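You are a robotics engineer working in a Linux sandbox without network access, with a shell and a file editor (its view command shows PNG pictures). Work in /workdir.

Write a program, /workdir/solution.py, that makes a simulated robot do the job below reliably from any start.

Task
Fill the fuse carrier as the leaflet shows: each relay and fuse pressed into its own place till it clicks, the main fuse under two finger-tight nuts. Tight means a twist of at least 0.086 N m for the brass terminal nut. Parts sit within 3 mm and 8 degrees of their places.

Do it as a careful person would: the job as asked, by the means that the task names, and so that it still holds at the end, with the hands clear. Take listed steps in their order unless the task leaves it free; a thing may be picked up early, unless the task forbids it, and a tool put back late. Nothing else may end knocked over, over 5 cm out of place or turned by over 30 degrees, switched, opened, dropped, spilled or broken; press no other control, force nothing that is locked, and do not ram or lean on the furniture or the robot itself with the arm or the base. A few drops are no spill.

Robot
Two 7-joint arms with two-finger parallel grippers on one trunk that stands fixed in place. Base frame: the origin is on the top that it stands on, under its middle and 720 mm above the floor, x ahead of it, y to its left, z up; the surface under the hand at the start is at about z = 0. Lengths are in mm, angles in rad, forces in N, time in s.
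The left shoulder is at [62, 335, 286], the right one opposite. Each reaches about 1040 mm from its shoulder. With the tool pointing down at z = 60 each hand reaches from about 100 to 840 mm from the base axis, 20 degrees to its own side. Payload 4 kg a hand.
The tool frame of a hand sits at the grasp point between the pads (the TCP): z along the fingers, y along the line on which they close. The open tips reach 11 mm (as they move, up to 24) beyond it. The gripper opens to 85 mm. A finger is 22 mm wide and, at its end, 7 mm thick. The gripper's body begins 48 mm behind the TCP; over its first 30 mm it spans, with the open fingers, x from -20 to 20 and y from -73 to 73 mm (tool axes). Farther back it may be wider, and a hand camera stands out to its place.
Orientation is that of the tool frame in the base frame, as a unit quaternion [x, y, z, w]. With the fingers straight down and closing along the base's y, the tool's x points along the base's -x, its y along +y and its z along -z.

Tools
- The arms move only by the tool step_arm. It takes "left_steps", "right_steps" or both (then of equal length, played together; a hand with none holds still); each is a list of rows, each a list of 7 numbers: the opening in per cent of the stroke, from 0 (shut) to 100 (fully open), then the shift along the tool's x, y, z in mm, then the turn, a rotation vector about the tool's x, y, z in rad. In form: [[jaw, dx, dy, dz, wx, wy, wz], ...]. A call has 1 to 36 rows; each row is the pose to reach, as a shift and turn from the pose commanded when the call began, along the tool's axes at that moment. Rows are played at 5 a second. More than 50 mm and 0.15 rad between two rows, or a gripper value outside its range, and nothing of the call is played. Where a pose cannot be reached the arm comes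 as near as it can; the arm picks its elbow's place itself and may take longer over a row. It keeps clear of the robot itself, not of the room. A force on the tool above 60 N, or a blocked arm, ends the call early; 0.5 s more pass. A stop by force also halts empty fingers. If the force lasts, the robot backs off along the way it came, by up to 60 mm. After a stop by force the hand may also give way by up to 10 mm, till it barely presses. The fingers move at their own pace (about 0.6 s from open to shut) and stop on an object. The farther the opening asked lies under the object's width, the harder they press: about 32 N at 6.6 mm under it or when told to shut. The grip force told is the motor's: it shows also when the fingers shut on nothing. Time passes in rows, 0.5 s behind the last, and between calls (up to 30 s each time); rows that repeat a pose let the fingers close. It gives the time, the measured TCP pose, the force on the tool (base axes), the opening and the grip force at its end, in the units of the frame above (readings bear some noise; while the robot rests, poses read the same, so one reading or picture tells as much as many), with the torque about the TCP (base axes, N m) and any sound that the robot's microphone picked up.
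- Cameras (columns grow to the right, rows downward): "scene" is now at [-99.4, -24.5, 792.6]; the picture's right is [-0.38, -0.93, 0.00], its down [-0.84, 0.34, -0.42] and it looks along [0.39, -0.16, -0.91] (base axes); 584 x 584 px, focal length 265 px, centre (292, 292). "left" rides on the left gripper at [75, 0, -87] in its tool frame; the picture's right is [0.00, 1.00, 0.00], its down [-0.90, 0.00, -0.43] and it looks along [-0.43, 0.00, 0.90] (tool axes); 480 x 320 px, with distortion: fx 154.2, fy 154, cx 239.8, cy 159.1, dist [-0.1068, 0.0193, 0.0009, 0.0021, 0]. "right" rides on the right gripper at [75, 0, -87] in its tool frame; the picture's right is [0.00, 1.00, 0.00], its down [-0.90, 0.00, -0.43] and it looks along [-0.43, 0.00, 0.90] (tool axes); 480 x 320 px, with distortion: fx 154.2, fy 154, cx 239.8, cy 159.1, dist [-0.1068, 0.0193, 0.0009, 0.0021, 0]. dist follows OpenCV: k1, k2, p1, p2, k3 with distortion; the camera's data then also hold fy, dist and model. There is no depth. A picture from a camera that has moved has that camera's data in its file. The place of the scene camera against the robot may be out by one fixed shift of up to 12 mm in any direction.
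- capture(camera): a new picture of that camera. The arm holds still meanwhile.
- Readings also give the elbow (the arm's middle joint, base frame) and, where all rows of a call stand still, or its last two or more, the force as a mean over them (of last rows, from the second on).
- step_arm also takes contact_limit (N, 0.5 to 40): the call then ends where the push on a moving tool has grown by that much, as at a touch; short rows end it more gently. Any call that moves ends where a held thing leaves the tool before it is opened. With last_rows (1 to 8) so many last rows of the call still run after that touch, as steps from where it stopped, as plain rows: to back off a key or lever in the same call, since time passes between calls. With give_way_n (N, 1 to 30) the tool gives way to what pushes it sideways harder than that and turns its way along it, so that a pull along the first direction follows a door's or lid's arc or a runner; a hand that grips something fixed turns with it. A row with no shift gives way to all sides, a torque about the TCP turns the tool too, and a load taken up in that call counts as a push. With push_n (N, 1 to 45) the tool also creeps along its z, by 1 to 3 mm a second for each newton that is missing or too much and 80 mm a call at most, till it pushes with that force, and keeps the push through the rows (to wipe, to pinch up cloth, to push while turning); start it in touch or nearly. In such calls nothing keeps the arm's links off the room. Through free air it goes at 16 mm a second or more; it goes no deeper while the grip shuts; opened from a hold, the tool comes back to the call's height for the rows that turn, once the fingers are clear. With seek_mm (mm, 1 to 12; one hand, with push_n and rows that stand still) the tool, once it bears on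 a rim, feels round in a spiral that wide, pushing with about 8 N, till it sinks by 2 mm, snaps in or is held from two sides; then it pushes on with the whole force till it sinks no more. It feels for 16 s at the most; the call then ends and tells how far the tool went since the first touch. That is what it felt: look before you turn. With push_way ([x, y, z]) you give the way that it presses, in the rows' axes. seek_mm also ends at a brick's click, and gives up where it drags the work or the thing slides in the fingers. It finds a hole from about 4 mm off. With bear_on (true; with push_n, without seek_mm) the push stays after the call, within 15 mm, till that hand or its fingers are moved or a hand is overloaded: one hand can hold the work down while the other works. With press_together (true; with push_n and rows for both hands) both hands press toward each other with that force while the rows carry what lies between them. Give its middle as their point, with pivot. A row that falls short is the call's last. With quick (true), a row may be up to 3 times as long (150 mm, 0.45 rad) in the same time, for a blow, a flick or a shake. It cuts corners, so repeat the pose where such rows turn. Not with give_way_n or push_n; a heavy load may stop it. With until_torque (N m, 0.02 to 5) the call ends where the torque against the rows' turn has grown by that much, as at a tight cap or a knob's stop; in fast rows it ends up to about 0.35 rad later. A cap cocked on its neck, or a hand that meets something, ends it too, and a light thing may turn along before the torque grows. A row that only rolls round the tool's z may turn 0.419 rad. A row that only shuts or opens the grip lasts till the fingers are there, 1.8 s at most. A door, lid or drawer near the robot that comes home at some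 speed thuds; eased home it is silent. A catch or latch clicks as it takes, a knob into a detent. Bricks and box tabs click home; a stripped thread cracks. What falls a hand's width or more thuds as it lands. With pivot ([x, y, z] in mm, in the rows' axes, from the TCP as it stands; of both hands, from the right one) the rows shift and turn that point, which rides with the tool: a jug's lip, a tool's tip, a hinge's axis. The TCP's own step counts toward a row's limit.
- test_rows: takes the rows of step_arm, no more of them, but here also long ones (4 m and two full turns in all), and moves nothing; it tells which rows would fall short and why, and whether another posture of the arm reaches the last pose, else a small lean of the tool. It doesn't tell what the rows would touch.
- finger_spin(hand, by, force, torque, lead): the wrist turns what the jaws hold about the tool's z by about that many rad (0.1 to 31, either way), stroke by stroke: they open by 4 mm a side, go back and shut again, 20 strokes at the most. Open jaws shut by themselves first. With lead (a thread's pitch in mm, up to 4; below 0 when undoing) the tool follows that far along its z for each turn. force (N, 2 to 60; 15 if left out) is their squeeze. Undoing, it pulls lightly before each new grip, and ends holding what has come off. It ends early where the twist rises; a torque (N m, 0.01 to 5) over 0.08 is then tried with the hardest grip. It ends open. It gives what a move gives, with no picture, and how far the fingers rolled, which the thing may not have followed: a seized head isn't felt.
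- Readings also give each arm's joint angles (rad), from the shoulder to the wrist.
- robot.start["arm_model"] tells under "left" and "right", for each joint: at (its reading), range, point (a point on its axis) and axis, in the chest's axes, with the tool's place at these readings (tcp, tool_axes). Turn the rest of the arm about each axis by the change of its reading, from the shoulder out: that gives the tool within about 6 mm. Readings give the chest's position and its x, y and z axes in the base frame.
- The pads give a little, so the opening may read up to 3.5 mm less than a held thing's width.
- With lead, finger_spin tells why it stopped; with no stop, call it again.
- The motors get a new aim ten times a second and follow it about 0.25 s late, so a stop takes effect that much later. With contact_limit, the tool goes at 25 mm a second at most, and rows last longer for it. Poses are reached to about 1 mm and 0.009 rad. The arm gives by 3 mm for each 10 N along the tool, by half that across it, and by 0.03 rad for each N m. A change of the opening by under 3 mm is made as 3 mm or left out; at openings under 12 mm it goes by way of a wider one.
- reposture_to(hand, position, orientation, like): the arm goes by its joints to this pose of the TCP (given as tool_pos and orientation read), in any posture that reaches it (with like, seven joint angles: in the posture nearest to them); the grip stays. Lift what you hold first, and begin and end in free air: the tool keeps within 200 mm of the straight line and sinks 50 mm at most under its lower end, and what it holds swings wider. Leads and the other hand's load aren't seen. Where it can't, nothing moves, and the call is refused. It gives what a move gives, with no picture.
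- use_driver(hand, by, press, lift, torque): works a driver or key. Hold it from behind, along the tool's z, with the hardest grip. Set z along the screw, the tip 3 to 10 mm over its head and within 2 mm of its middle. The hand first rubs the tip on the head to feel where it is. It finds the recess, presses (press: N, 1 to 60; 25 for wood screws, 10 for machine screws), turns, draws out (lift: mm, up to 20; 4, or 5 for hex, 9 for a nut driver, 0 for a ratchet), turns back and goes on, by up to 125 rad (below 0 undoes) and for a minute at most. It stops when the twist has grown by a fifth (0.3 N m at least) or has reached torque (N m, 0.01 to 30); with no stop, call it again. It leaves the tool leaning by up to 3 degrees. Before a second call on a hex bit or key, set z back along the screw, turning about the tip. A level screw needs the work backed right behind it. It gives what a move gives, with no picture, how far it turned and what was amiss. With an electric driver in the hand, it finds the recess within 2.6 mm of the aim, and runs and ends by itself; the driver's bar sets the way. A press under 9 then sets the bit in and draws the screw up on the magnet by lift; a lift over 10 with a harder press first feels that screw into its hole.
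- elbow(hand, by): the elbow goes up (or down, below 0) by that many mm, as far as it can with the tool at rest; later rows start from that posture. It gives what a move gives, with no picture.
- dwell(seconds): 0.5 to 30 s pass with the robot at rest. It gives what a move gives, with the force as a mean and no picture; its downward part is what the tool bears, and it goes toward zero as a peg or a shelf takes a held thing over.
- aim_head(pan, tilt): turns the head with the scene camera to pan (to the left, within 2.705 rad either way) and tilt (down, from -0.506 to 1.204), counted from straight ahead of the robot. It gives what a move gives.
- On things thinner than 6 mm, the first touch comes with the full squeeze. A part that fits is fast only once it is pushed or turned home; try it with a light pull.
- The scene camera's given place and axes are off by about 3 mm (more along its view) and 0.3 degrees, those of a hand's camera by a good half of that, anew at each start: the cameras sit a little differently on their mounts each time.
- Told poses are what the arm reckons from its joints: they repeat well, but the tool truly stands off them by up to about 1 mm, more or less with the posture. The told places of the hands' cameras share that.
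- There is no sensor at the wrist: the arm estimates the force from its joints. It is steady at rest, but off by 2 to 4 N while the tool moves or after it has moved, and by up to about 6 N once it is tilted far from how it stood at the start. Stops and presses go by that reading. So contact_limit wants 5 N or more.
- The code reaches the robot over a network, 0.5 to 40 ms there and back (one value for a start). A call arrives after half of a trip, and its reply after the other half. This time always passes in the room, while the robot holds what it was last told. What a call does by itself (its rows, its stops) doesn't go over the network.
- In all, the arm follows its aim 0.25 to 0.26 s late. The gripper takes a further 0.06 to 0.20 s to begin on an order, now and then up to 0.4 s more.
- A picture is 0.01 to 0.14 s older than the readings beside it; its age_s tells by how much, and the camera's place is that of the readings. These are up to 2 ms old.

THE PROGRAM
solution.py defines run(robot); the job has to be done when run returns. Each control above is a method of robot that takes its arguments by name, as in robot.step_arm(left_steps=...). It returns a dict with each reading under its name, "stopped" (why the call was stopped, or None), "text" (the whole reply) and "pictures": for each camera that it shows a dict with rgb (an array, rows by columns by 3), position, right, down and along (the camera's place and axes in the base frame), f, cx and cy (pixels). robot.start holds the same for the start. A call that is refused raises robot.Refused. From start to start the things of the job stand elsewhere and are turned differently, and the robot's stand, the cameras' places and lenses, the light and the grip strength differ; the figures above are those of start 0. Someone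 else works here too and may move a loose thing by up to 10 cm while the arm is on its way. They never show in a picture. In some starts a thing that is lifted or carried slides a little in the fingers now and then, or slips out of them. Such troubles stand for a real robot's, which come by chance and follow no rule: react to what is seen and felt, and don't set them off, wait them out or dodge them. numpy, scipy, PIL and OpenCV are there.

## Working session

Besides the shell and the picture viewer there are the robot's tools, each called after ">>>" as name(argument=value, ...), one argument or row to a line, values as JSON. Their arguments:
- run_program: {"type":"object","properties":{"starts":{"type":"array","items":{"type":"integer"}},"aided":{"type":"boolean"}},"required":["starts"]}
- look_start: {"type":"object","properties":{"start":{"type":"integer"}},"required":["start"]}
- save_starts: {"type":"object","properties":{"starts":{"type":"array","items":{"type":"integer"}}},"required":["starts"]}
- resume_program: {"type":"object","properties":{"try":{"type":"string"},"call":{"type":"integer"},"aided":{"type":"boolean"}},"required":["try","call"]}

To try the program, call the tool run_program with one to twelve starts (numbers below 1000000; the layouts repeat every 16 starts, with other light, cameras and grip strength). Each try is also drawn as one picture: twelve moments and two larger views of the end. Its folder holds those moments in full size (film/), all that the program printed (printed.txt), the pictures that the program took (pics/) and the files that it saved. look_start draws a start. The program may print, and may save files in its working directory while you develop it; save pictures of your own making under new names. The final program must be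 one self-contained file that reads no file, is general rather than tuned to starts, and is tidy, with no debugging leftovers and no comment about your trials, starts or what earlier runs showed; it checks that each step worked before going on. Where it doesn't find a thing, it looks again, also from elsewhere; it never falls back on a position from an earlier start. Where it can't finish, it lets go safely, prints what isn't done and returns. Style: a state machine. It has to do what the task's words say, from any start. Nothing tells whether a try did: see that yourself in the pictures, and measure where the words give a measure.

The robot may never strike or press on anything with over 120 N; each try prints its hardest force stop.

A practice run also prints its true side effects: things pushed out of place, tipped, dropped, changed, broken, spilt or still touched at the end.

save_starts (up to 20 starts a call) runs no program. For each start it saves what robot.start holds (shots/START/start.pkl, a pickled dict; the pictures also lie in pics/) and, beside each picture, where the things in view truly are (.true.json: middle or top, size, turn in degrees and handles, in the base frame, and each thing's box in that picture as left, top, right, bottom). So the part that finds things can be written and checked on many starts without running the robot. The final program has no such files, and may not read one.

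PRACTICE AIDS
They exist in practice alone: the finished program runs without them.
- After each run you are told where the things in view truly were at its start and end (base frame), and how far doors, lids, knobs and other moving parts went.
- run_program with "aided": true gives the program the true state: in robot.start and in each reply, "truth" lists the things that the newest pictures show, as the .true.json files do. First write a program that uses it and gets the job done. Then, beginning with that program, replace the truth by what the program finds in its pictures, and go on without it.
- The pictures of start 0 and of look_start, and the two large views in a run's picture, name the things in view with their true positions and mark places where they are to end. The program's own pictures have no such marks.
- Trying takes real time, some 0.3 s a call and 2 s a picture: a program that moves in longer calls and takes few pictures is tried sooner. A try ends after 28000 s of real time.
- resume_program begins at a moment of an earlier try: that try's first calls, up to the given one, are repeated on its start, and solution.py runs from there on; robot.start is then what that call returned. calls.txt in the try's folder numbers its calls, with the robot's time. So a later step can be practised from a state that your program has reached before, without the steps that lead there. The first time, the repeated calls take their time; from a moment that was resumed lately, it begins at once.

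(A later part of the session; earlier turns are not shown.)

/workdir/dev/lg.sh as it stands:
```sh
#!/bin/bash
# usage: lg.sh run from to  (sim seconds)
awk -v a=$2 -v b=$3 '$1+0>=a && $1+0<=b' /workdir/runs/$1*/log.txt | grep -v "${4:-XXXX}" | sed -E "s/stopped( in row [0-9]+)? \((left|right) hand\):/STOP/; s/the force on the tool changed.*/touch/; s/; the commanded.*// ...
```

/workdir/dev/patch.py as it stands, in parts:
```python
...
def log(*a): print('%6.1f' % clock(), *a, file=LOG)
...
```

```bash
cd /workdir && W=170 dev/lg.sh 029_start205 800 950 "R \|look"
```

```text
 801.4 #412 s l 5 cl12 [208.4 412.2 61.3] gap 28.3 F [1. 0.9 0. ] j7 -2.09
 802.7 #413 s l 4 [208.9 412. 116.1] gap 28.3 F [0.5 0.3 1.4] j7 -2.21
 802.7 STATE carry step 6 left cpu 48
 802.7 grasp w 28.0 tip [-0. -11.5 5.1] z [0.0, 0.9, -0.45] y [-1.0, 0.0, -0.0] False
 802.7 STATE hand_over step 6 left cpu 48
 805.7 #414 R l 0 [477.1 98.5 194.6] gap 28.3 F [1.9 2.1 1.9] j7 -2.23 span 0.47 off 0.02 dt 3.0
 808.3 #415 R l 0 [412.9 -220.7 198.6] gap 28.3 F [2.5 2.1 1.1] j7 -2.22 span 0.46 off 0.00 dt 2.6
 809.2 #416 s r 2 [476.2 -438.1 413.3] gap 42.1 F [-0.4 0.3 -2. ] j7 1.14
 814.7 #417 R r 0 [426.4 -295.3 238.2] gap 42.1 F [2.1 -0.9 -0.9] j7 -0.53 span 1.67 off 0.00 dt 5.5
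 814.7 grip moved [-0.1 -0. -0.1] turned [-0. 0. 0.] blue relay m1.01 at [418.6 -238.1 167.1] z[0.07, -0.56, 0.82] | err [0.6 -0.1 0.1] yaw 105.0 tilt 35 x[-0.98, -0.2, -
 819.0 #420 s r 13 cl8 [421.3 -256.2 180.3] gap 42.1 F [2.2 -1.6 -0.8] j7 -0.47
 820.5 #421 s r 3 [421.4 -256.3 180.4] gap 28.1 F [2.4 -1.1 0. ] j7 -0.47
 821.8 #422 s l 3 [413.1 -220.5 198.5] gap 38.7 F [2.5 2.1 1.3] j7 -2.22
 823.1 #423 s l 4 [402.8 -187.6 259.8] gap 38.7 F [0.9 1.6 2.7] j7 -2.27
 823.1 grip moved [1.4 0. -0.4] turned [-0. 8. -0.] blue relay m1.01 at [418.7 -239.5 166.6] z[0.04, -0.45, 0.89] | err [0.7 -2.5 -0.4] yaw 105.0 tilt 35 x[-0.98, -0.21, 
 823.1 STATE carry step 6 right cpu 49
 823.1 grasp w 28.0 tip [-0. 5.8 -4. ] z [-0.0, -0.14, -0.99] y [1.0, 0.0, -0.0] False
 823.1 STATE line_up step 6 right cpu 49
 823.1 grasp w 28.1 tip [-0. 5.8 -4. ] z [-0.0, -0.14, -0.99] y [1.0, 0.0, -0.0] False
 826.7 #426 R l 0 [419.6 317.7 240.8] gap 38.7 F [1.4 1.2 1.2] j7 -2.28 span 0.46 off 0.02 dt 3.6
 830.8 #427 R r 0 [312.6 -23.3 153.7] gap 28.1 F [-0.1 -2.4 -1.9] j7 0.51 span 0.99 off 0.00 dt 4.1
 831.9 #428 s r 3 [312.7 -23.6 153.6] gap 28.1 F [-0.2 -2.4 -1.8] j7 0.51
 831.9 grip moved [0. -0. 0.] turned [0. 0. -0.] blue relay m1.01 at [312.7 -32.7 133.9] z[0.0, 0.0, 1.0] | err [-0.3 2.3 0.9] yaw -90.0 tilt 8 x[1.0, 0.0, -0.0]
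 831.9 carrier [18] [272. 25.5 41.3] yaw -0.05 mount [0. 0. 0.] [0. 0. 0.] []
 835.6 #430 s r 14 cl10 [311.9 -24.5 88.2] gap 28.1 F [0.4 -1.7 -1. ] j7 0.46
 835.6 STATE press_home step 6 right cpu 50
 837.3 #431 s r 13 cl6 [311.8 -24.6 82.6] gap 28.1 F [-0.8 -0.3 -0.3] j7 0.46 STOP touch
 838.8 #432 s r 5 push_n: 14.0 [312. -24.3 82.5] gap 28.1 F [-2.6 -2.7 13.3] j7 0.46
 848.5 #433 s r 10 push_n: 32.0, seek_mm: 4 [310.7 -14.7 82.4] gap 28.1 F [-0.9 -2.6 5.8] j7 0.45 went: [-1.1, 9.6, 0.0]
 850.2 #434 s r 6 push_n: 4.0 [311.2 -14.5 82.3] gap 28.1 F [-0.9 -2.1 3.8] j7 0.45
 850.2 TROUBLE no click, 13 mm over the seat
 850.2 STATE recover step 6 right cpu 50
 851.1 #435 s r 2 [312. -24.8 89.3] gap 28.1 F [0. -0.1 -1.6] j7 0.46
 852.4 #436 s r 4 [312.5 -23.9 152.5] gap 28.1 F [0.4 -1.2 -3.6] j7 0.49
 852.4 STATE carry step 6 right cpu 50
 852.4 grasp w 28.1 tip [-0. 5.8 -4. ] z [-0.0, -0.14, -0.99] y [1.0, 0.0, -0.0] False
 852.4 STATE line_up step 6 right cpu 50
 852.4 grasp w 28.1 tip [-0. 5.8 -4. ] z [-0.0, -0.14, -0.99] y [1.0, 0.0, -0.0] False
 853.2 #437 R r 0 [312.7 -24. 154.1] gap 28.1 F [-1. -1.5 -3.4] j7 0.49 span 0.01 off 0.02 dt 0.8
 854.3 #438 s r 3 [312.7 -24.1 154. ] gap 28.1 F [-1.1 -1.6 -3.4] j7 0.49
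 854.3 grip moved [0. 0. 0.] turned [-0. -0. -0.] blue relay m1.01 at [312.7 -33.2 134.3] z[-0.0, 0.0, 1.0] | err [-0.3 1.8 1.3] yaw -90.0 tilt 8 x[1.0, -0.0, 0.0]
 854.3 carrier [18] [272.1 25.8 41.4] yaw -0.02 mount [0. 0. 0.] [0. 0. 0.] []
 858.0 #440 s r 14 cl10 [312.1 -24.1 87.6] gap 28.1 F [-0.4 -0.1 -0.5] j7 0.45
 859.1 #441 s r 3 [312.1 -24. 88.8] gap 28.1 F [-0.6 0.2 -1.7] j7 0.45
 860.2 #442 s r 3 [312. -24. 88.8] gap 28.1 F [-0.5 0.2 -1.7] j7 0.45
 860.2 STATE press_home step 6 right cpu 50
 861.9 #443 s r 13 cl6 [312. -24.2 82.3] gap 28.1 F [-0.4 -0.1 -1. ] j7 0.45 STOP touch
 863.4 #444 s r 5 push_n: 14.0 [312.1 -24. 82.2] gap 28.1 F [-2.2 -2.5 12.5] j7 0.44
 864.9 #445 s r 5 push_n: 20.0 [312.2 -23.8 82.2] gap 28.1 F [-3.2 -3.9 19.3] j7 0.44
 866.4 #446 s r 5 push_n: 26.0 [312.3 -23.8 82.5] gap 28.1 F [-4.1 -5. 25.8] j7 0.44
 867.9 #447 s r 5 push_n: 32.0 [312.5 -23.6 82.5] gap 28.1 F [-5.1 -6.5 32.3] j7 0.44
 872.8 #448 s r 10 push_n: 32.0, seek_mm: 4 [312.5 -19.8 71.8] gap 28.1 F [-0.3 -1.9 0. ] j7 0.43 went: [0.1, 4.0, -10.4] STOP it sank and bears again, or is held from tw
 874.5 #449 s r 6 push_n: 4.0 [312.5 -19.7 71.7] gap 28.1 F [-0.8 -2.7 4.1] j7 0.43
 874.5 TROUBLE no click, 3 mm over the seat
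 874.5 STATE recover step 6 right cpu 50
 875.4 #450 s r 2 [312.5 -24.6 89.1] gap 28.1 F [-2.1 -1.7 -3.1] j7 0.45
 876.7 #451 s r 4 [312.9 -23.4 152.1] gap 28.1 F [-1.6 -2.1 -1.5] j7 0.48
 876.7 STATE carry step 6 right cpu 50
 876.7 grasp w 28.1 tip [-0. 5.8 -4. ] z [-0.0, -0.14, -0.99] y [1.0, 0.0, -0.0] False
 876.7 STATE park step 6 right cpu 50
 880.5 #452 R l 0 [382.4 458.7 405.2] gap 38.7 F [2.2 0.8 1.2] j7 -2.20 span 0.62 off 0.08 dt 3.8
 882.9 #453 R r 0 [133.7 96.3 108.2] gap 28.1 F [1.8 -1.9 -1.5] j7 0.45 span 0.37 off 0.00 dt 2.4
 886.5 #454 s r 13 cl6 [134.1 96.2 40.1] gap 28.1 F [1.4 -1.8 -0.2] j7 0.37 STOP touch
 888.6 #455 s r 3 [134.1 96.2 40.1] gap 40.8 F [1.5 -1.7 -1.1] j7 0.37
 889.9 #456 s r 4 [132.8 96.4 108.4] gap 40.8 F [0. -1.1 -1.1] j7 0.45
 889.9 STATE inspect step 6 cpu 52
 892.4 #457 R r 0 [143.4 67.7 121.9] gap 40.8 F [-0.1 -1. -2.9] j7 -0.03 span 0.48 off 0.02 dt 2.5
 894.4 #458 R r 0 [140. 90.3 111.8] gap 40.8 F [1. -3. -1.8] j7 -0.47 span 0.44 off 0.03 dt 2.0
 895.9 #459 s r 3 [140. 90.2 111.6] gap 85.3 F [1.1 -3. -1.8] j7 -0.47
 898.2 #461 s r 9 [140.4 90. 112. ] gap 85.3 F [0.2 -0.7 -1.4] j7 -1.04
 898.2 examine blue relay [140.5 89.8 20.4] -> blue relay m0.75 at [143.5 85.5 18.5] z[0.0, 0.0, 1.0] | err [-0.5 -1.5 -0.5] yaw -45.0 tilt 0
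 898.2 STATE pick step 6 cpu 53
 900.3 #463 s r 2 [140.5 90. 112. ] gap 41.6 F [0.2 -0.6 -1.5] j7 -1.04
 902.3 #464 R r 0 [115.5 113.1 123.4] gap 41.6 F [1.3 -1.5 -1.1] j7 -1.49 span 0.45 off 0.01 dt 2.0
 904.1 #465 R r 0 [143.9 85.1 109.5] gap 41.6 F [0.7 -1.1 0.1] j7 -1.85 span 0.36 off 0.01 dt 1.8
 907.6 #466 s r 13 cl8 [143.7 85.1 39.5] gap 41.6 F [0.9 -0.9 0.2] j7 -1.78
 909.1 #467 s r 3 [143.7 85.2 39.9] gap 28.1 F [0.7 -1.6 0.4] j7 -1.79
 910.6 #468 s r 5 cl12 [143.3 86. 55. ] gap 28.1 F [0.9 0.1 -2.4] j7 -1.80
 911.9 #469 s r 4 [143.8 85.4 110.3] gap 28.1 F [1. -0.9 -2.8] j7 -1.86
 911.9 STATE carry step 6 right cpu 53
 911.9 grasp w 28.0 tip [-0. -0.4 -2.5] z [-0.0, -0.0, -1.0] y [-1.0, 0.0, 0.0] False
 911.9 STATE line_up step 6 right cpu 53
 911.9 grasp w 28.1 tip [-0. -0.4 -2.5] z [-0.0, -0.0, -1.0] y [-1.0, 0.0, 0.0] False
 913.5 #470 R r 0 [313.2 -33.5 156.3] gap 28.1 F [-0.5 -0.4 -1.8] j7 -2.06 span 0.29 off 0.02 dt 1.6
 914.6 #471 s r 3 [313. -33. 156.2] gap 28.1 F [-0.5 -0.3 -1.9] j7 -2.06
 914.6 grip moved [0. 0. -0.] turned [0. -0. -0.] blue relay m0.75 at [313. -32.7 134.8] z[0.0, 0.0, 1.0] | err [-1. -0.7 2.8] yaw -90.0 tilt 1 x[1.0, 0.0, -0.0]
 914.6 carrier [10] [272.2 25.6 42. ] yaw 0.02 mount [0. 0. 0.] [0. 0. 0.] []
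 918.3 #473 s r 14 cl10 [312.7 -34. 90.2] gap 28.1 F [2.4 0.2 -1.5] j7 -1.95
 919.4 #474 s r 3 [311.6 -34.2 89.2] gap 28.1 F [2.3 -0.1 -0.9] j7 -1.95
 920.5 #475 s r 3 [312.6 -33.1 90. ] gap 28.1 F [0.7 -1.4 -4. ] j7 -1.95
 920.5 STATE press_home step 6 right cpu 53
 922.4 #476 s r 13 cl6 [312.2 -33.8 81.1] gap 28.1 F [0.3 -2. -3. ] j7 -1.94 STOP touch
 923.9 #477 s r 5 push_n: 14.0 [312.4 -33.6 77.6] gap 28.1 F [-1.7 -3.5 13.3] j7 -1.93
 925.4 #478 s r 5 push_n: 20.0 [312.3 -33.5 73.7] gap 28.1 F [-3.8 -5.6 19.6] j7 -1.92 heard: snap
 927.1 #479 s r 6 push_n: 4.0 [312.2 -33.5 73.7] gap 28.1 F [-0.9 -3.8 2.8] j7 -1.93
 928.6 #480 s r 3 [312.3 -33.1 73.7] gap 36.9 F [2.1 -0.6 0.5] j7 -1.93
 929.5 #481 s r 2 [312.4 -33.7 93. ] gap 36.9 F [1.2 0. -2.4] j7 -1.96
 930.8 #482 s r 4 [312.5 -33.4 155.9] gap 36.9 F [1.4 -1. -0.2] j7 -2.06
 930.8 STATE done blue relay for (40, -59) step 6 cpu 53
 930.8 STATE next_step step 6 cpu 53
 930.8 STATE find pink cartridge fuse for (45, 119) step 7 cpu 53
 930.8 STATE inspect step 7 cpu 53
 938.0 #483 R l 0 [437.1 376.1 96. ] gap 38.7 F [1. 1.1 1.8] j7 -2.26 span 0.98 off 0.02 dt 7.2
 939.7 #484 s l 3 [437.1 376.1 95.9] gap 85.3 F [1. 1. 1.9] j7 -2.26
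 942.1 #486 s l 9 [437.6 375.7 96. ] gap 85.3 F [1.4 1.4 1. ] j7 -1.71
 942.1 examine pink cartridge fuse [445. 374.7 6. ] -> pink cartridge fuse m0.95 at [445.9 373.2 6. ] z[0.99, -0.16, 0.0] | err [0.9 -0.8 0. ] yaw 81.0 tilt 90
 942.1 STATE pick step 7 cpu 56
 944.1 #488 s l 2 [437.6 375.7 95.9] gap 27.6 F [1.4 1.4 1. ] j7 -1.71
 945.9 #489 R l 0 [437.6 374.9 96.4] gap 27.6 F [1.1 1.2 1.2] j7 -2.11 span 0.42 off 0.01 dt 1.8
 949.4 #490 s l 13 cl8 [438. 374.4 26.2] gap 27.6 F [1.7 0.7 1. ] j7 -1.96
```

```bash
cd /workdir && cat dev/z6.py; python3 dev/z6.py 029 | cut -c1-220 | tail -40
```

```text
# all grip updates with a notable change or a notable error at line-up
import glob,re,sys
n=0
for f in sorted(glob.glob('/workdir/runs/%s*/log.txt'%sys.argv[1])):
    st=''
    for l in open(f):
        if 'STATE' in l: st=l.split()[2]
        m=re.search(r'grip moved \[(.*?)\] turned \[(.*?)\] (.*?) m[\d.]+ at.*?z\[(.*?)\].*err \[(.*?)\] yaw (\S+) tilt (\d+)',l)
        if m:
            import numpy as np
            d,t,e=(np.array(m[i].split(),float) for i in (1,2,5)); z=float(m[4].split(',')[2]); tilt=np.degrees(np.arccos(np.clip(z,-1,1))); n+=1
            if abs(t).max()>2 or abs(d).max()>1 or (st=='line_up' and int(m[7])>3) or np.linalg.norm(e)>3: print(f.split('/')[3][9:],l.split()[0],st,m[3],'d',d,'t',t,'err',e,'tilt %.0f/%s'%(tilt,m[7]))
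print(n)
194 1693.5 hand_over green blade fuse d [0.2 0.  0. ] t [-0.   0.1 -0. ] err [ 94.  -47.9 111.9] tilt 14/0
194 1701.9 hand_over green blade fuse d [ 0.1  0.  -0. ] t [-0.  0.  0.] err [ 94.3 -47.8 111.9] tilt 14/0
194 1709.0 line_up green blade fuse d [-0.  0.  0.] t [ 0.  0. -0.] err [ -0.8 -22.   85.8] tilt 0/0
195 1634.0 hand_over green blade fuse d [ 0.3  0.  -0. ] t [-0.  0.  0.] err [59.   5.1 76.3] tilt 51/0
197 924.9 hand_over pink cartridge fuse d [-0.1  0.  -0. ] t [ 0.  -0.1  0. ] err [-2.2  1.2  1.7] tilt 49/48
198 1172.8 line_up green blade fuse d [-0.  0.  0.] t [-0. -0.  0.] err [ 10.7 -37.2  90. ] tilt 0/0
199 1082.9 hand_over green blade fuse d [ 0.1 -0.   0.1] t [ 0.   0.1 -0. ] err [101.8 -13.2  94.1] tilt 56/0
199 1090.7 hand_over green blade fuse d [-0.1 -0.  -0.2] t [0. 0. 0.] err [101.9 -13.5  94.4] tilt 56/0
199 1098.4 line_up green blade fuse d [-0.  0.  0.] t [-0. -0.  0.] err [  9.3 -38.6  89.7] tilt 0/0
201 647.1 hand_over grey relay d [ 1. -0.  2.] t [-0.  -2.3 -0. ] err [-0.1  0.3 -0.1] tilt 57/59
201 791.6 line_up blue relay d [ 0. -0.  0.] t [-0.  0.  0.] err [ 3.1  0.1 -2.6] tilt 0/1
201 1098.0 hand_over green blade fuse d [0.2 0.  0.2] t [ 0.  -0.2 -0. ] err [ 98.8  40.7 109.4] tilt 43/0
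201 1106.8 hand_over green blade fuse d [ 0.  0. -0.] t [-0.  0. -0.] err [ 98.8  40.9 109.5] tilt 43/0
201 1116.9 line_up green blade fuse d [ 0. -0.  0.] t [ 0.  0. -0.] err [  9.8 -38.2  90.6] tilt 0/0
201 1526.0 hand_over blue blade fuse d [ 0.3  0.  -0. ] t [-0.  -0.1  0. ] err [-1.5  0.5  2.6] tilt 73/75
201 1534.1 hand_over blue blade fuse d [-0.1  0.  -0. ] t [0. 0. 0.] err [-1.5  0.5  2.6] tilt 73/75
201 1625.4 line_up green blade fuse d [-0. -0. -0.] t [ 0. -0. -0.] err [ 0.6 -2.6  1.6] tilt 0/1
202 1574.6 hand_over green blade fuse d [-0.2 -0.   0. ] t [-0.   0.1  0. ] err [116.4 -40.5  63.5] tilt 62/0
202 1582.4 hand_over green blade fuse d [ 0.   0.  -0.1] t [-0.   0.1  0. ] err [116.4 -40.5  63.5] tilt 62/0
202 1591.4 line_up green blade fuse d [0. 0. 0.] t [0. 0. 0.] err [ -0.3 -22.6  85.6] tilt 0/0
204 588.1 line_up black relay d [-0. -0.  0.] t [ 0.  0. -0.] err [1.1 0.2 3.3] tilt 0/1
204 1492.9 line_up red blade fuse d [ 0.  0. -0.] t [-0. -0. -0.] err [0.1 0.1 4.6] tilt 0/0
204 1600.0 line_up orange blade fuse d [ 0. -0. -0.] t [ 0.  0. -0.] err [-0.7 -1.   3.6] tilt 0/0
204 1660.8 hand_over yellow blade fuse d [1.7 0.  0.9] t [-0.  -5.7  0. ] err [-0.6  0.8  0.6] tilt 50/48
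204 1797.8 hand_over green blade fuse d [-0.1 -0.   0.1] t [ 0. -0. -0.] err [102.5  23.5 142.6] tilt 27/1
204 1805.9 hand_over green blade fuse d [-0. -0. -0.] t [0. 0. 0.] err [102.3  23.4 142.5] tilt 27/1
204 1815.4 line_up green blade fuse d [ 0. -0.  0.] t [ 0.  0. -0.] err [-8.2 11.3 85.6] tilt 0/0
205 711.4 hand_over black relay d [11.1  0.   0.1] t [  -0.3   -0.  -180. ] err [-0.7 -1.3  1.2] tilt 146/145
205 823.1 hand_over blue relay d [ 1.4  0.  -0.4] t [-0.  8. -0.] err [ 0.7 -2.5 -0.4] tilt 27/35
205 831.9 line_up blue relay d [ 0. -0.  0.] t [ 0.  0. -0.] err [-0.3  2.3  0.9] tilt 0/8
205 854.3 line_up blue relay d [0. 0. 0.] t [-0. -0. -0.] err [-0.3  1.8  1.3] tilt 0/8
205 914.6 line_up blue relay d [ 0.  0. -0.] t [ 0. -0. -0.] err [-1.  -0.7  2.8] tilt 0/1
205 1164.4 hand_over green blade fuse d [0.1 0.  0. ] t [-0. -0.  0.] err [ 25.3 -78.9  53. ] tilt 35/0
205 1172.3 hand_over green blade fuse d [0.  0.  0.1] t [-0.  0.  0.] err [ 25.4 -79.3  53. ] tilt 35/0
205 1183.7 line_up green blade fuse d [ 0. -0.  0.] t [-0.  0.  0.] err [  9.6 -38.3  90.2] tilt 0/1
205 1332.1 line_up red blade fuse d [ 0. -0.  0.] t [ 0.  0. -0.] err [-0.9  0.4  3.3] tilt 0/0
206 962.7 hand_over pink cartridge fuse d [2.5 0.  2.7] t [0.  1.1 0. ] err [-0.7 -0.7  0.8] tilt 18/19
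206 1397.4 line_up orange blade fuse d [ 0. -0.  0.] t [-0.  0.  0.] err [ 0.9 -3.6  0.8] tilt 0/1
206 1574.6 line_up blue blade fuse d [-0.  0.  0.] t [-0.  0.  0.] err [ 0.3 -1.2  3.4] tilt 0/1
554
```

```bash
cd /workdir && cat > dev/c1.py <<'E'
# swing updates at hand-overs, with the true tilt at the following line-up
import glob,re,sys
import numpy as np
n=0
for pat in sys.argv[1:]:
  for f in sorted(glob.glob('/workdir/runs/%s*/log.txt'%pat)):
    st=''; ev=[]; k=0
    for l in open(f):
        if 'STATE' in l:
            st=l.split()[2]; k=0
            if st in('pick',): ev=[]
        m=re.search(r'grip moved \[(.*?)\] turned \[(.*?)\] (.*?) m[\d.]+ at.*?z\[(.*?)\].*\| (.*?)err \[(.*?)\] yaw (\S+) tilt (\d+)',l)
        if m:
            d,t,e=(np.array(m[i].split(),float) for i in (1,2,6)); k+=1
            if st=='hand_over':
                n+=k==1
                if 1.5<abs(t[1])<60 and abs(t[0])<20 and abs(t[2])<20 or (np.abs(d).max()>1.2 and abs(t).max()<20): ev.append('%s#%d d%s swing %.1f'%(l.split()[0],k,d[::2],t[1]))
            elif st=='line_up':
                if not m[5].strip() and (ev or int(m[8])>3): print(f.split('/')[3],m[3],ev,'-> tilt',m[8],'err',e)
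                ev=[]
print(n)
E
python3 dev/c1.py 024 025 026 027 029 | cut -c1-200
```

```text
027_start136 black relay ['705.1#1 d[0.3 3.6] swing -4.7'] -> tilt 3 err [0.6 1.1 1.2]
027_start136 yellow blade fuse [] -> tilt 5 err [0.1 1.2 0.5]
027_start51 pink cartridge fuse ['931.8#1 d[ 2.2 -0.4] swing -0.0'] -> tilt 0 err [-0.7 -0.   1.3]
027_start59 black relay ['713.4#1 d[-1.3  3.1] swing 2.9'] -> tilt 0 err [-0.1  0.3  0.2]
027_start70 green cartridge fuse ['1241.7#1 d[-5.3 -0.1] swing -2.3'] -> tilt 3 err [ 0.1 -1.4  3.5]
027_start71 brass nut [] -> tilt 5 err [-0.1 -1.4 -1.8]
027_start71 grey relay ['746.6#1 d[-2.  -0.1] swing -0.6'] -> tilt 0 err [ 0.7 -0.  -0.8]
027_start71 yellow blade fuse ['1337.9#2 d[-2.4  1.4] swing 4.6'] -> tilt 1 err [ 0.3  0.1 -0.3]
027_start80 grey relay ['724.0#1 d[-1.2  4.5] swing 1.7'] -> tilt 2 err [-0.8  0.1 -1.9]
027_start80 black relay ['806.6#1 d[-0.6  3.3] swing -1.2'] -> tilt 0 err [ 1.  -0.5 -0.2]
027_start80 orange blade fuse ['1547.4#2 d[-3.5  1.7] swing 2.9'] -> tilt 1 err [ 0.1  1.1 -0.6]
027_start82 black relay ['577.5#1 d[-1.6  4.8] swing -1.7'] -> tilt 0 err [-0.2  0.3  0.1]
027_start82 grey relay ['663.2#1 d[0.6 2.3] swing -1.8'] -> tilt 1 err [-0.5  0.5  0.5]
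027_start82 blue blade fuse [] -> tilt 4 err [-0.3 -2.2  0.5]
027_start85 red blade fuse ['1325.8#1 d[-0.   2.6] swing 2.3', '1344.0#2 d[-3.3 -1.3] swing -4.5'] -> tilt 2 err [-1.1 -0.8 -0.4]
029_start192 grey relay ['698.4#1 d[-0.   2.2] swing -1.1'] -> tilt 1 err [-0.2 -0.3  1.5]
029_start192 green blade fuse ['1223.4#1 d[-3.5  0.3] swing 1.2'] -> tilt 0 err [-0.7 -0.1 -1.2]
029_start192 red blade fuse ['1390.0#1 d[1.3 4.9] swing 8.6'] -> tilt 1 err [ 0.3 -1.   0.8]
029_start192 blue blade fuse [] -> tilt 4 err [-0.5 -0.5  0.8]
029_start192 green blade fuse ['1754.5#1 d[-1.3  3.2] swing -6.3', '1780.6#2 d[-2.9 -0.1] swing 2.9'] -> tilt 1 err [-1.3 -1.7  0.6]
029_start193 green blade fuse ['1743.8#2 d[-2.5  1.5] swing -7.4'] -> tilt 8 err [ 0.1 -2.  -2.2]
029_start194 pink cartridge fuse ['869.9#1 d[-3.5  1.4] swing -1.8'] -> tilt 2 err [-0.3 -0.1  3.9]
029_start201 grey relay ['647.1#1 d[1. 2.] swing -2.3'] -> tilt 1 err [-0.  -0.1  0.1]
029_start204 yellow blade fuse ['1660.8#2 d[1.7 0.9] swing -5.7'] -> tilt 2 err [-0.9  0.1  1.4]
029_start205 blue relay ['823.1#2 d[ 1.4 -0.4] swing 8.0'] -> tilt 8 err [-0.3  2.3  0.9]
029_start205 blue relay [] -> tilt 8 err [-0.3  1.8  1.3]
029_start206 pink cartridge fuse ['962.7#1 d[2.5 2.7] swing 1.1'] -> tilt 0 err [-0.2 -0.9  1.2]
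350
```

```bash
cd /workdir && grep -n "TROUBLE" runs/029_start19[24]/log.txt runs/029_start193/log.txt | cut -c1-140; W=175 dev/lg.sh 029_start194 1290 1480 "R \|look\|#.* s " | head -60
```

```text
runs/029_start192/log.txt:617: 872.1 TROUBLE the fingers end 14 mm short of the part: stopped in row 11 (left hand): the force on the tool c
runs/029_start194/log.txt:986:1370.9 TROUBLE the fingers shut at 0 mm, not at 21
runs/029_start194/log.txt:1001:1381.0 TROUBLE there is no room to take it
runs/029_start194/log.txt:1017:1421.4 TROUBLE the fingers shut at 0 mm, not at 19
runs/029_start193/log.txt:761:1082.1 TROUBLE the fingers shut at 9 mm, not at 39
runs/029_start193/log.txt:1273:1768.0 TROUBLE no click, 3 mm over the seat
runs/029_start193/log.txt:1299:1802.0 TROUBLE no click, 2 mm over the seat
1292.2 #669 s l 13 cl8 [18.4 -172.7 26.7] gap 43.0 F [-0.2 -0.9 1.1] j7 -1.15
1293.7 #670 s l 3 [18.3 -172.6 26.7] gap 29.0 F [-0.2 -0.9 1.1] j7 -1.15
1295.2 #671 s l 5 cl12 [17.7 -172.6 41.6] gap 29.0 F [-0.6 -1.5 -0.9] j7 -1.13
1296.5 #672 s l 4 [15.3 -166.8 95.9] gap 29.0 F [0.7 -2.8 -0.9] j7 -1.06
1296.5 STATE carry step 12 left cpu 89
1296.5 grasp w 29.2 tip [0. 1.5 -6.4] z [-0.0, 1.0, 0.1] y [1.0, 0.0, 0.0] False
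1296.5 STATE hand_over step 12 left cpu 89
1298.8 #673 R l 0 [147.6 -37.8 85.9] gap 29.0 F [0.1 -3. 0.8] j7 -1.40 span 0.37 off 0.00 dt 2.3
1300.7 #674 R l 0 [109. 171.9 103.7] gap 29.0 F [0.6 -3.9 1.7] j7 -1.64 span 0.39 off 0.00 dt 1.9
1304.6 #675 R l 0 [205.3 213.6 113.2] gap 29.0 F [-1.9 -2.1 0.4] j7 -2.50 span 0.85 off 0.02 dt 3.9
1305.5 #676 s r 2 [497.7 -209.8 198.1] gap 42.7 F [-0.5 -0.2 -0.8] j7 1.96
1308.1 #677 R r 0 [351.6 -12.1 198.4] gap 42.7 F [1. -1.4 0. ] j7 1.82 span 0.74 off 0.02 dt 2.6
1311.9 #678 R r 0 [139.2 178.5 195.5] gap 42.7 F [-0.7 1.1 -0.9] j7 1.52 span 1.20 off 0.04 dt 3.8
1311.9 grip moved [-0. 0. -0.1] turned [-0. 0.1 -0. ] red blade fuse m1.00 at [189.9 195.6 110.6] z[-0.5, -0.18, 0.85] | err [-0.1 -0.4 -0.4] yaw 56.0 tilt 32 x[-0.71, 0.65, -
1315.8 #681 s r 13 cl8 [174.3 190.7 135.9] gap 42.7 F [-3.4 1.5 0.9] j7 1.47
1317.4 #682 s r 3 [174.5 190.5 136.2] gap 28.7 F [-2.5 0.4 1.6] j7 1.47
1318.7 #683 s l 3 [205.1 213.7 113.1] gap 39.9 F [-1.9 -2.4 0.4] j7 -2.50
1320.0 #684 s l 4 [243.3 266.6 139.1] gap 39.9 F [-0.9 -2.1 -0.2] j7 -2.57
1320.0 grip moved [0.1 0. -0. ] turned [-0. 0. -0.] red blade fuse m1.00 at [189.5 195.9 110.5] z[-0.5, -0.18, 0.85] | err [0.5 -0.1 0.5] yaw 56.0 tilt 32 x[-0.71, 0.65, -0.28
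1320.0 STATE carry step 12 right cpu 90
1320.0 grasp w 29.2 tip [0. -0.2 6.3] z [0.0, -0.0, -1.0] y [1.0, 0.0, 0.0] False
1320.0 STATE line_up step 12 right cpu 90
1320.0 grasp w 28.7 tip [0. -0.2 6.2] z [0.0, -0.0, -1.0] y [1.0, 0.0, 0.0] False
1323.2 #687 R l 0 [377.1 391. 227. ] gap 39.9 F [-0.7 -2.7 -0.7] j7 -2.50 span 0.70 off 0.06 dt 3.2
1325.3 #688 R r 0 [304. 75.2 177.5] gap 28.7 F [-2.5 0.8 -0.1] j7 0.98 span 0.49 off 0.01 dt 2.1
1328.4 #689 R r 0 [237.5 -38.5 161.1] gap 28.7 F [-2.1 0.3 -1.2] j7 0.36 span 0.77 off 0.02 dt 3.1
1329.5 #690 s r 3 [237.6 -38.4 161.3] gap 28.7 F [-2.1 0.5 -1.2] j7 0.36
1329.5 grip moved [0. -0. -0.] turned [-0. 0. 0.] red blade fuse m1.00 at [237.6 -38.3 131.2] z[-0.0, 0.0, 1.0] | err [-0.4 -0.3 0.2] yaw -90.0 tilt 1 x[1.0, 0.0, 0.0]
1329.5 carrier [4] [273.4 -73. 42. ] yaw 0.02 mount [0. 0. 0.] [0. 0. 0.] []
1333.2 #692 s r 13 cl10 [238.3 -37.7 97. ] gap 28.7 F [-1. 0.4 2.1] j7 0.27
1334.3 #693 s r 3 [238.4 -37.7 97.1] gap 28.7 F [-1. 0.4 2.2] j7 0.27
1335.4 #694 s r 3 [238.2 -38.7 97.3] gap 28.7 F [-1. 0.8 1.7] j7 0.27
1335.4 STATE press_home step 12 right cpu 90
1338.0 #695 s r 13 cl6 [238.3 -39.1 82.5] gap 28.7 F [-0.7 0.2 0.7] j7 0.25 STOP touch
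1339.5 #696 s r 5 push_n: 14.0 [238.1 -38.7 81.3] gap 28.7 F [-1.9 -2. 13.3] j7 0.24
1341.0 #697 s r 5 push_n: 20.0 [238.6 -39. 76.6] gap 28.7 F [-2.7 -3.5 19.3] j7 0.24 heard: snap
1342.8 #698 s r 6 push_n: 4.0 [238.6 -39. 76.7] gap 28.7 F [-1.1 -0.4 1.6] j7 0.24
1344.3 #699 s r 3 [238.6 -39.1 76.4] gap 38.1 F [-0.8 -0.6 1.6] j7 0.24
1345.2 #700 s r 2 [238.9 -38.2 97.7] gap 38.1 F [-1.5 0.4 -2.2] j7 0.27
1346.6 #701 s r 4 [237.6 -38.7 160.9] gap 38.1 F [-1.4 -0.4 -3. ] j7 0.36
1346.6 STATE done red blade fuse for (-35, 35) step 12 cpu 90
1346.6 STATE next_step step 12 cpu 90
1346.6 STATE find orange blade fuse for (-35, 12) step 13 cpu 90
1346.6 STATE inspect step 13 cpu 90
1353.4 #702 R r 0 [389. 74.5 191.4] gap 38.1 F [-3. -2.4 -0.7] j7 -0.22 span 0.58 off 0.02 dt 6.8
1354.8 #703 R r 0 [373.2 -129.8 100.3] gap 38.1 F [-0.6 -0.2 -2.1] j7 -0.27 span 0.29 off 0.02 dt 1.4
1356.4 #704 s r 3 [373.7 -128.9 100. ] gap 85.0 F [-0.8 -0.6 -2. ] j7 -0.27
1358.8 #706 s r 9 [374. -128.6 100.9] gap 85.0 F [0.5 -0.3 -0.9] j7 -0.87
1358.8 examine orange blade fuse [372.6 -136.9 4.5] -> orange blade fuse m1.05 at [372.3 -136.6 4.5] z[-0.44, 0.9, 0.0] | err [0.3 1.4 -0.5] yaw 117.0 tilt 90
1358.8 STATE pick step 13 cpu 95
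1363.2 #708 s r 2 [374. -128.6 100.8] gap 29.7 F [0.5 -0.2 -0.9] j7 -0.87
1364.7 #709 R r 0 [385.1 -150.7 98.5] gap 29.7 F [-0.8 -0.7 -2. ] j7 -0.82 span 0.26 off 0.01 dt 1.5
1368.2 #710 s r 13 cl8 [385.6 -150.8 28.8] gap 29.7 F [-0.2 -0.6 4.3] j7 -0.68
1369.7 #711 s r 3 [386.6 -150.3 29.6] gap 0.0 F [0. -1. 3.7] j7 -0.67
1370.9 #712 s r 2 [386.3 -151.4 28.6] gap 30.1 F [1.3 -0.7 3.7] j7 -0.68
1370.9 TROUBLE the fingers shut at 0 mm, not at 21
1370.9 STATE recover step 13 cpu 98
1372.2 #713 s r 4 [385.2 -151. 98.3] gap 30.1 F [-0.3 0.7 -0.5] j7 -0.83
1372.2 STATE find orange blade fuse for (-35, 12) step 13 cpu 98
1372.2 STATE inspect step 13 cpu 98
```

```bash
cd /workdir && W=175 dev/lg.sh 029_start194 1372 1500 "R \|look\|#.* s .*j7" | head -50; python3 - <<'E'
import json,glob
E
cat dev/z5.py; grep -n "look" runs/029_start194/log.txt | awk '$1+0>0' | sed -n 1,0p; awk '/look/ && $0~/#70[4-9]|#71[0-9]|#72[0-9]/' runs/029_start194/log.txt
```

```text
1372.2 #713 s r 4 [385.2 -151. 98.3] gap 30.1 F [-0.3 0.7 -0.5] j7 -0.83
1372.2 STATE find orange blade fuse for (-35, 12) step 13 cpu 98
1372.2 STATE inspect step 13 cpu 98
1374.2 #714 R r 0 [397.1 -258.5 83.8] gap 30.1 F [0.9 -0.5 -1.5] j7 -1.10 span 0.47 off 0.03 dt 2.0
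1377.4 #715 R r 0 [440.2 -138.1 81.4] gap 30.1 F [0.3 -1.7 -2.4] j7 -1.96 span 0.86 off 0.04 dt 3.2
1379.0 #716 s r 3 [440.1 -138.5 81.2] gap 85.0 F [0.4 -1.4 -2.5] j7 -1.96
1381.0 #718 s r 7 [439.9 -138.5 81.1] gap 85.0 F [-1.4 -0.8 -0.7] j7 -2.32
1381.0 examine orange blade fuse [372.3 -136.6 4.5] -> orange blade fuse m1.05 at [363.7 -141.2 6.6] z[-0.36, 0.92, 0.18] | err [0.7 0.8 1.6] yaw -67.0 tilt 90
1381.0 + new orange blade fuse m0.97 at [364.9 -140.2 17.1] z[0.0, 0.0, 1.0] | err [1.9 1.8 12.1] yaw -67.0 tilt 90 WRONG
1381.0 STATE pick step 13 cpu 98
1381.0 STATE drag step 13 cpu 106
1381.0 TROUBLE there is no room to take it
1381.0 STATE recover step 13 cpu 107
1381.0 STATE find orange blade fuse for (-35, 12) step 13 cpu 107
1381.0 STATE inspect step 13 cpu 107
1403.5 #720 R r 0 [374.7 -136.3 125.1] gap 85.0 F [1.3 -0.8 -1.4] j7 -2.67 span 0.35 off 0.01 dt 22.5
1404.7 #721 s r 3 [375. -136.4 124.9] gap 85.0 F [1.3 -0.8 -1.5] j7 -2.67
1407.1 #723 s r 9 [375.3 -136.8 124.9] gap 85.0 F [-1. 2.6 -1. ] j7 -2.10
1407.1 examine orange blade fuse [364.9 -140.2 17.1] -> orange blade fuse m1.04 at [363.6 -140.9 5.2] z[-0.37, 0.93, 0.06] | err [0.6 1.1 0.2] yaw -67.0 tilt 90
1407.1 STATE pick step 13 cpu 119
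1412.0 #725 s r 2 [375.2 -136.8 124.9] gap 32.9 F [-1. 2.6 -1. ] j7 -2.10
1414.8 #726 R r 0 [392.1 -128.9 101.1] gap 32.9 F [-1.1 -0.4 -1.4] j7 -2.81 span 0.71 off 0.03 dt 2.8
1418.3 #727 s r 13 cl8 [370.4 -128.7 33.9] gap 32.5 F [0.1 0. 0.2] j7 -2.72
1420.1 #728 s r 3 [371.1 -128.9 34.9] gap 0.0 F [-0.2 -0.1 2.3] j7 -2.72
1421.4 #729 s r 2 [371.2 -128.8 33.8] gap 32.9 F [-1. 0.5 0.3] j7 -2.72
1421.4 TROUBLE the fingers shut at 0 mm, not at 19
1421.4 STATE recover step 13 cpu 122
1422.7 #730 s r 4 [392.1 -129. 100.8] gap 32.9 F [-1.2 3. 0.5] j7 -2.81
1422.7 STATE find orange blade fuse for (-35, 12) step 13 cpu 122
1422.7 STATE inspect step 13 cpu 122
1424.3 #731 R r 0 [422.1 -21.4 139.7] gap 32.9 F [1.5 -1.2 -1.3] j7 -2.53 span 0.29 off 0.00 dt 1.6
1426.2 #732 R r 0 [430.8 -138. 81.8] gap 32.9 F [-1. 0.6 -1. ] j7 -2.20 span 0.39 off 0.01 dt 1.9
1427.8 #733 s r 3 [431.2 -137.5 81.7] gap 85.0 F [-1.3 0.2 -0.8] j7 -2.21
1430.2 #735 s r 9 [430.7 -137.3 82.7] gap 85.0 F [-1.6 0.4 -0.1] j7 -1.63
1430.2 examine orange blade fuse [363.6 -140.9 5.2] -> orange blade fuse m1.04 at [364.1 -127.8 5.1] z[-0.41, 0.91, 0.09] | err [0.1 1.2 0.1] yaw -66.0 tilt 90
1430.2 + new orange blade fuse m0.96 at [365. -130.4 17.1] z[0.0, 0.0, 1.0] | err [1. -1.4 12.1] yaw -66.0 tilt 90 WRONG
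1430.2 STATE pick step 13 cpu 123
1436.7 #737 s r 2 [430.8 -137.4 82.6] gap 49.3 F [-1.6 0.4 -0.1] j7 -1.63
1438.1 #738 R r 0 [450.8 -172.3 148.8] gap 49.3 F [-1. -0.9 -2.1] j7 -1.40 span 0.23 off 0.00 dt 1.4
1440.9 #739 R r 0 [371. -123.4 97.3] gap 49.3 F [0.2 0. 1.7] j7 -0.68 span 0.76 off 0.03 dt 2.8
1444.4 #740 s r 13 cl8 [371. -123.7 26.8] gap 49.3 F [0.6 0. 1. ] j7 -0.69
1445.8 #741 s r 3 [371.2 -123.8 27.3] gap 35.3 F [0. 0.2 0.7] j7 -0.69
1447.3 #742 s r 5 cl12 [370.9 -123.5 41.8] gap 35.3 F [0.8 -0.2 -1.1] j7 -0.69
1448.7 #743 s r 4 [370.9 -123.8 97.1] gap 35.3 F [0. -1.2 -1.2] j7 -0.67
1448.7 STATE carry step 13 right cpu 128
1448.7 grasp w 35.5 tip [0.3 -0. 6.3] z [-0.26, 0.96, 0.0] y [-0.0, -0.0, -1.0] True
1448.7 STATE park step 13 right cpu 128
1450.4 #744 R r 0 [392.1 12.2 145.7] gap 35.3 F [1.3 -1.7 -1.9] j7 -0.84 span 0.29 off 0.00 dt 1.7
1452.6 #745 R r 0 [296.9 187.1 97.4] gap 35.3 F [-0.7 -3.2 -0.2] j7 -1.08 span 0.51 off 0.01 dt 2.2
1456.2 #746 s r 13 cl6 [297.4 187.2 27.3] gap 35.3 F [0.8 -0.7 2.6] j7 -1.05
# usage: z5.py run look...  -> whole pictures with the furniture drawn in
import sys
exec(open('/workdir/dev/rec.py').read())
L=looks(sys.argv[1]); ims=[]
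for n in map(int,sys.argv[2:]):
    rig,v=view_of(L[n]); im=np.clip(255*(v.rgb/255)**0.7,0,255).astype(np.uint8); im=cv2.resize(im,None,fx=1.5,fy=1.5,interpolation=cv2.INTER_CUBIC)
    for s in rig.room.furniture():
        cc=s.corners(); m=len(cc)//2
        for ring in (cc[:m],cc[m:]):
            pts=np.vstack([np.linspace(a,b,12) for a,b in zip(ring,np.roll(ring,-1,0))]); p=((v.project(pts)+.5)*1.5-.5).round().astype(np.int32)
            for q in p[::2]: cv2.circle(im,tuple(map(int,q)),1,(255,255,0),-1)
    cv2.putText(im,'%d %s'%(n,v.eye.round()),(2,12),0,.45,(255,0,0),1); ims.append(im)
print(rig.room.carrier[:3,3],rig.room.leaflet[:3,3],turn_of(rig.room.leaflet[:3,:3]).round(2).tolist(),rig.room.rack[:3,3])
save('a',grid(ims,2))
5:   4.4     #3 look 0 left
1356.4     #705 look 91 right
1358.8     #707 look 92 right
1379.0     #717 look 93 right
1381.0     #719 look 94 right
1404.7     #722 look 95 right
1407.1     #724 look 96 right
```

```bash
cd /workdir && W=175 dev/lg.sh 029_start192 850 900 "R \|look" | head -24; echo; W=175 dev/lg.sh 029_start193 1060 1110 "R \|look" | head -24
```

```text
 851.0 #444 R r 0 [422.4 -82.6 185. ] gap 28.0 F [1. -0.6 -1. ] j7 -0.11 span 0.51 off 0.01 dt 2.4
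 853.0 #445 R r 0 [396.4 -267.6 200.1] gap 28.0 F [2.5 0. 2.1] j7 0.30 span 0.42 off 0.01 dt 2.0
 853.9 #446 s l 2 [421.2 317.1 238.6] gap 42.0 F [1.4 -0.6 1.1] j7 2.61
 853.9 refused Rure_to reposture_to was refused: it found no way there; nothing moved
 860.5 #448 R l 0 [386.2 19.4 225. ] gap 42.0 F [2.2 -0.7 2.1] j7 0.58 span 2.03 off 0.01 dt 6.6
 860.5 refused Rure_to reposture_to was refused: it found no way there; nothing moved
 864.1 #450 R l 0 [395.6 -88.1 226.1] gap 42.0 F [2.3 -2. 3.4] j7 -0.43 span 1.01 off 0.01 dt 3.6
 864.1 refused Rure_to reposture_to was refused: it found no way there; nothing moved
 866.3 #452 R l 0 [407.1 -131.9 212.6] gap 42.0 F [2.5 -1.4 1.5] j7 -0.93 span 0.50 off 0.01 dt 2.2
 868.4 #453 R l 0 [420.8 -168.8 185.2] gap 42.0 F [3.7 -1.6 2. ] j7 -1.44 span 0.51 off 0.02 dt 2.1
 868.4 grip moved [-0.4 0. 8.6] turned [0. 13.5 -0. ] blue relay m0.95 at [400.9 -248.8 197.4] z[0.31, 0.88, -0.36] | err [-4.1 -5.8 6.4] yaw -108.0 tilt 28 WRONG x[-0.26, 0.4
 872.1 #456 s l 12 cl8 [407.2 -216.5 183.4] gap 42.0 F [4.2 -2.4 2.1] j7 -1.45 STOP touch
 872.1 TROUBLE the fingers end 14 mm short of the part: STOP touch
 872.1 STATE recover step 6 right cpu 44
 873.2 #457 s l 3 [420.6 -170. 184.7] gap 42.0 F [3.6 -2.5 1.3] j7 -1.44
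 873.2 STATE carry step 6 right cpu 44
 873.2 grasp w 28.0 tip [0.7 0. 4.2] z [0.24, -0.0, 0.97] y [-0.0, -1.0, -0.0] False
 873.2 STATE hand_over step 6 right cpu 44
 876.0 #458 R l 0 [492. 120.7 192. ] gap 42.0 F [3.1 -1.5 -0.4] j7 -1.44 span 0.57 off 0.00 dt 2.8
 883.1 #459 R r 0 [437.3 -114.6 142.8] gap 28.0 F [2.1 -1.5 0.9] j7 2.50 span 2.20 off 0.04 dt 7.1
 884.0 #460 s l 2 [492. 120.3 191.9] gap 42.0 F [3. -1.3 -0.2] j7 -1.44
 885.5 #461 R l 0 [522.5 159.2 209.4] gap 42.0 F [2. 0.3 0.4] j7 -1.17 span 0.26 off 0.01 dt 1.5
 891.1 #462 R l 0 [457.4 -7.5 160.5] gap 42.0 F [2.5 -2.1 1.6] j7 0.51 span 1.68 off 0.04 dt 5.6
 891.1 grip moved [2.7 -0. 10.9] turned [-0. 180. 0.] blue relay m0.95 at [440.8 -84.4 144.9] z[-0.21, -0.96, -0.19] | err [-2.2 3.6 -3.1] yaw -99.0 tilt 140 WRONG x[0.6, -0.2

1061.9 #550 R l 0 [307.5 -56.6 193.8] gap 24.9 F [1.3 -1.7 1.1] j7 -0.39 span 1.29 off 0.04 dt 4.0
1063.8 #551 R l 0 [167.8 -96.2 94.5] gap 24.9 F [-0.1 -1.6 1.8] j7 -0.49 span 0.45 off 0.04 dt 1.9
1065.5 #552 s l 3 [167.9 -96.1 94.5] gap 85.1 F [-0.1 -1.7 1.8] j7 -0.49
1068.0 #554 s l 9 [168. -95.9 94.6] gap 85.1 F [2. -0.8 0.7] j7 0.11
1068.0 examine green blade fuse [169.2 -83.8 4.5] -> green blade fuse m0.93 at [172.6 -78. 8. ] z[0.92, -0.39, -0.11] | brass terminal nut err [-24.4 -47. -47. ] yaw -86.0 til
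1068.0 + new green blade fuse m0.90 at [34. -229.7 4.5] z[0.63, -0.77, 0.0] | err [-1. 0.3 -0.5] yaw 130.0 tilt 90
1068.0 + new blue blade fuse m0.94 at [350.5 -227.5 4.5] z[-0.87, -0.5, 0.0] | err [-0.5 -1.5 -0.5] yaw 31.0 tilt 90
1068.0 STATE pick step 10 cpu 66
1072.0 #556 s l 2 [168. -95.9 94.6] gap 53.2 F [2. -0.8 0.8] j7 0.11
1073.5 #557 R l 0 [167.7 -81.2 157.6] gap 53.2 F [0.9 -0.1 1.5] j7 0.01 span 0.27 off 0.03 dt 1.5
1075.0 #558 R l 0 [174.8 -78. 101.1] gap 53.2 F [0.4 1.5 1.5] j7 -0.21 span 0.34 off 0.02 dt 1.5
1078.6 #559 s l 13 cl8 [174.6 -77.7 31.5] gap 53.2 F [-0.3 0.2 1.2] j7 -0.31
1080.3 #560 s l 3 [172.9 -78.6 34.5] gap 8.7 F [-2.2 1.4 6.8] j7 -0.30
1082.1 #561 s l 2 [172.9 -78.4 34.6] gap 53.2 F [1.6 0.7 -0.5] j7 -0.30
1082.1 TROUBLE the fingers shut at 9 mm, not at 39
1082.1 STATE recover step 10 cpu 68
1083.4 #562 s l 4 [175.3 -77.6 101.3] gap 53.2 F [-0.6 -0.4 -0.2] j7 -0.20
1083.4 STATE find green blade fuse for (-35, 81) step 10 cpu 68
1083.4 STATE inspect step 10 cpu 68
1086.5 #563 R l 0 [58. -177.4 89.7] gap 53.2 F [0.1 0.5 1.4] j7 0.01 span 0.28 off 0.01 dt 3.1
1088.1 #564 s l 3 [58.1 -177.4 89.8] gap 85.1 F [0.2 0.5 1.5] j7 0.01
1090.5 #566 s l 9 [58.7 -177. 90.3] gap 85.1 F [0.5 0. 0.5] j7 0.56
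1090.5 examine green blade fuse [34. -229.7 4.5] -> green blade fuse m1.00 at [35.1 -231.3 4.5] z[0.66, -0.75, 0.0] | err [0.1 -1.3 -0.5] yaw 130.0 tilt 90
1090.5 STATE pick step 10 cpu 70
```

```bash
cd /workdir && W=215 dev/lg.sh 029_start192 820 1010 "R \|look\|#.* s .*j7" | grep -v "^[ 0-9.]* #" | head -44
```

```text
 830.0 STATE carry step 6 right cpu 42
 830.0 grasp w 28.0 tip [-0. 7.3 5.7] z [-0.0, 1.0, 0.0] y [-1.0, -0.0, -0.0] False
 830.0 STATE hand_over step 6 right cpu 42
 846.4 grip moved [-5.6 0. -5.5] turned [69.2 69.3 -69.4] blue relay m0.95 at [287. 137.3 128.8] z[-0.25, 0.94, -0.22] | err [7. -13.7 7.8] yaw -69.0 tilt 47 WRONG x[0.6, 0.33, 0.73]
 846.4 STATE carry step 6 right cpu 43
 846.4 grasp w 28.0 tip [0.1 -0. 12.8] z [0.0, -0.0, 1.0] y [-0.0, -1.0, -0.0] False
 846.4 STATE hand_over step 6 right cpu 43
 853.9 refused Rure_to reposture_to was refused: it found no way there; nothing moved
 860.5 refused Rure_to reposture_to was refused: it found no way there; nothing moved
 864.1 refused Rure_to reposture_to was refused: it found no way there; nothing moved
 868.4 grip moved [-0.4 0. 8.6] turned [0. 13.5 -0. ] blue relay m0.95 at [400.9 -248.8 197.4] z[0.31, 0.88, -0.36] | err [-4.1 -5.8 6.4] yaw -108.0 tilt 28 WRONG x[-0.26, 0.44, 0.86]
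 872.1 TROUBLE the fingers end 14 mm short of the part: STOP touch
 872.1 STATE recover step 6 right cpu 44
 873.2 STATE carry step 6 right cpu 44
 873.2 grasp w 28.0 tip [0.7 0. 4.2] z [0.24, -0.0, 0.97] y [-0.0, -1.0, -0.0] False
 873.2 STATE hand_over step 6 right cpu 44
 891.1 grip moved [2.7 -0. 10.9] turned [-0. 180. 0.] blue relay m0.95 at [440.8 -84.4 144.9] z[-0.21, -0.96, -0.19] | err [-2.2 3.6 -3.1] yaw -99.0 tilt 140 WRONG x[0.6, -0.28, 0.75]
 891.1 STATE carry step 6 right cpu 45
 891.1 grasp w 28.0 tip [-0.8 0. 7. ] z [-0.24, -0.0, -0.97] y [0.0, -1.0, 0.0] False
 891.1 STATE park step 6 right cpu 45
 908.7 STATE inspect step 6 cpu 45
 918.4 examine blue relay [409.5 29.7 17.6] -> blue relay m0.98 at [406.7 29.3 14. ] z[0.58, -0.81, 0.0] | err [-0.3 0.3 0. ] yaw 45.0 tilt 90
 918.4 STATE pick step 6 cpu 46
 933.4 STATE carry step 6 right cpu 46
 933.4 grasp w 28.0 tip [0. 7.1 5.5] z [0.0, 1.0, 0.0] y [-1.0, 0.0, 0.0] False
 933.4 STATE hand_over step 6 right cpu 47
 948.5 grip moved [-0. -0. -0.1] turned [0. 0. -0.] blue relay m0.98 at [414.7 7.3 156.6] z[-0.47, -0.06, 0.88] | err [0.7 -2.7 -0.4] yaw -85.0 tilt 28 x[0.88, 0.06, 0.47]
 956.8 grip moved [0. 0. 0.1] turned [0. 0. -0.] blue relay m0.98 at [414.7 7.4 156.6] z[-0.47, -0.06, 0.88] | err [-0.3 -0.6 -0.4] yaw -85.0 tilt 28 x[0.88, 0.06, 0.47]
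 956.8 STATE carry step 6 left cpu 48
 956.8 grasp w 28.0 tip [-0.2 0. -2.2] z [-0.0, 0.0, -1.0] y [-0.0, 1.0, 0.0] False
 956.8 STATE line_up step 6 left cpu 48
 956.8 grasp w 28.0 tip [-0.2 0. -2.2] z [-0.0, 0.0, -1.0] y [-0.0, 1.0, 0.0] False
 966.1 grip moved [-0. 0. 0.] turned [-0. 0. -0.] blue relay m0.98 at [311.9 -234. 134.1] z[-0.0, -0.0, 1.0] | err [0.9 -1. 1.1] yaw -90.0 tilt 1 x[1.0, -0.0, 0.0]
 966.1 carrier [20] [272.1 -174. 41.7] yaw -0.26 mount [0. 0. 0.] [0. 0. 0.] []
 972.0 STATE press_home step 6 left cpu 49
 984.7 STATE done blue relay for (40, -59) step 6 cpu 49
 984.7 STATE next_step step 6 cpu 49
 984.7 STATE find pink cartridge fuse for (45, 119) step 7 cpu 49
 984.7 STATE inspect step 7 cpu 49
 995.6 examine pink cartridge fuse [269.9 61.3 6. ] -> pink cartridge fuse m0.96 at [268.9 61.1 6. ] z[-0.82, 0.57, 0.0] | err [-0.1 0.1 0. ] yaw -125.0 tilt 90
 995.6 STATE pick step 7 cpu 52
1007.7 STATE carry step 7 left cpu 52
1007.7 grasp w 14.0 tip [-4.1 -0. -8.1] z [-1.0, 0.0, 0.0] y [0.0, 1.0, -0.0] False
1007.7 STATE hand_over step 7 left cpu 52
```

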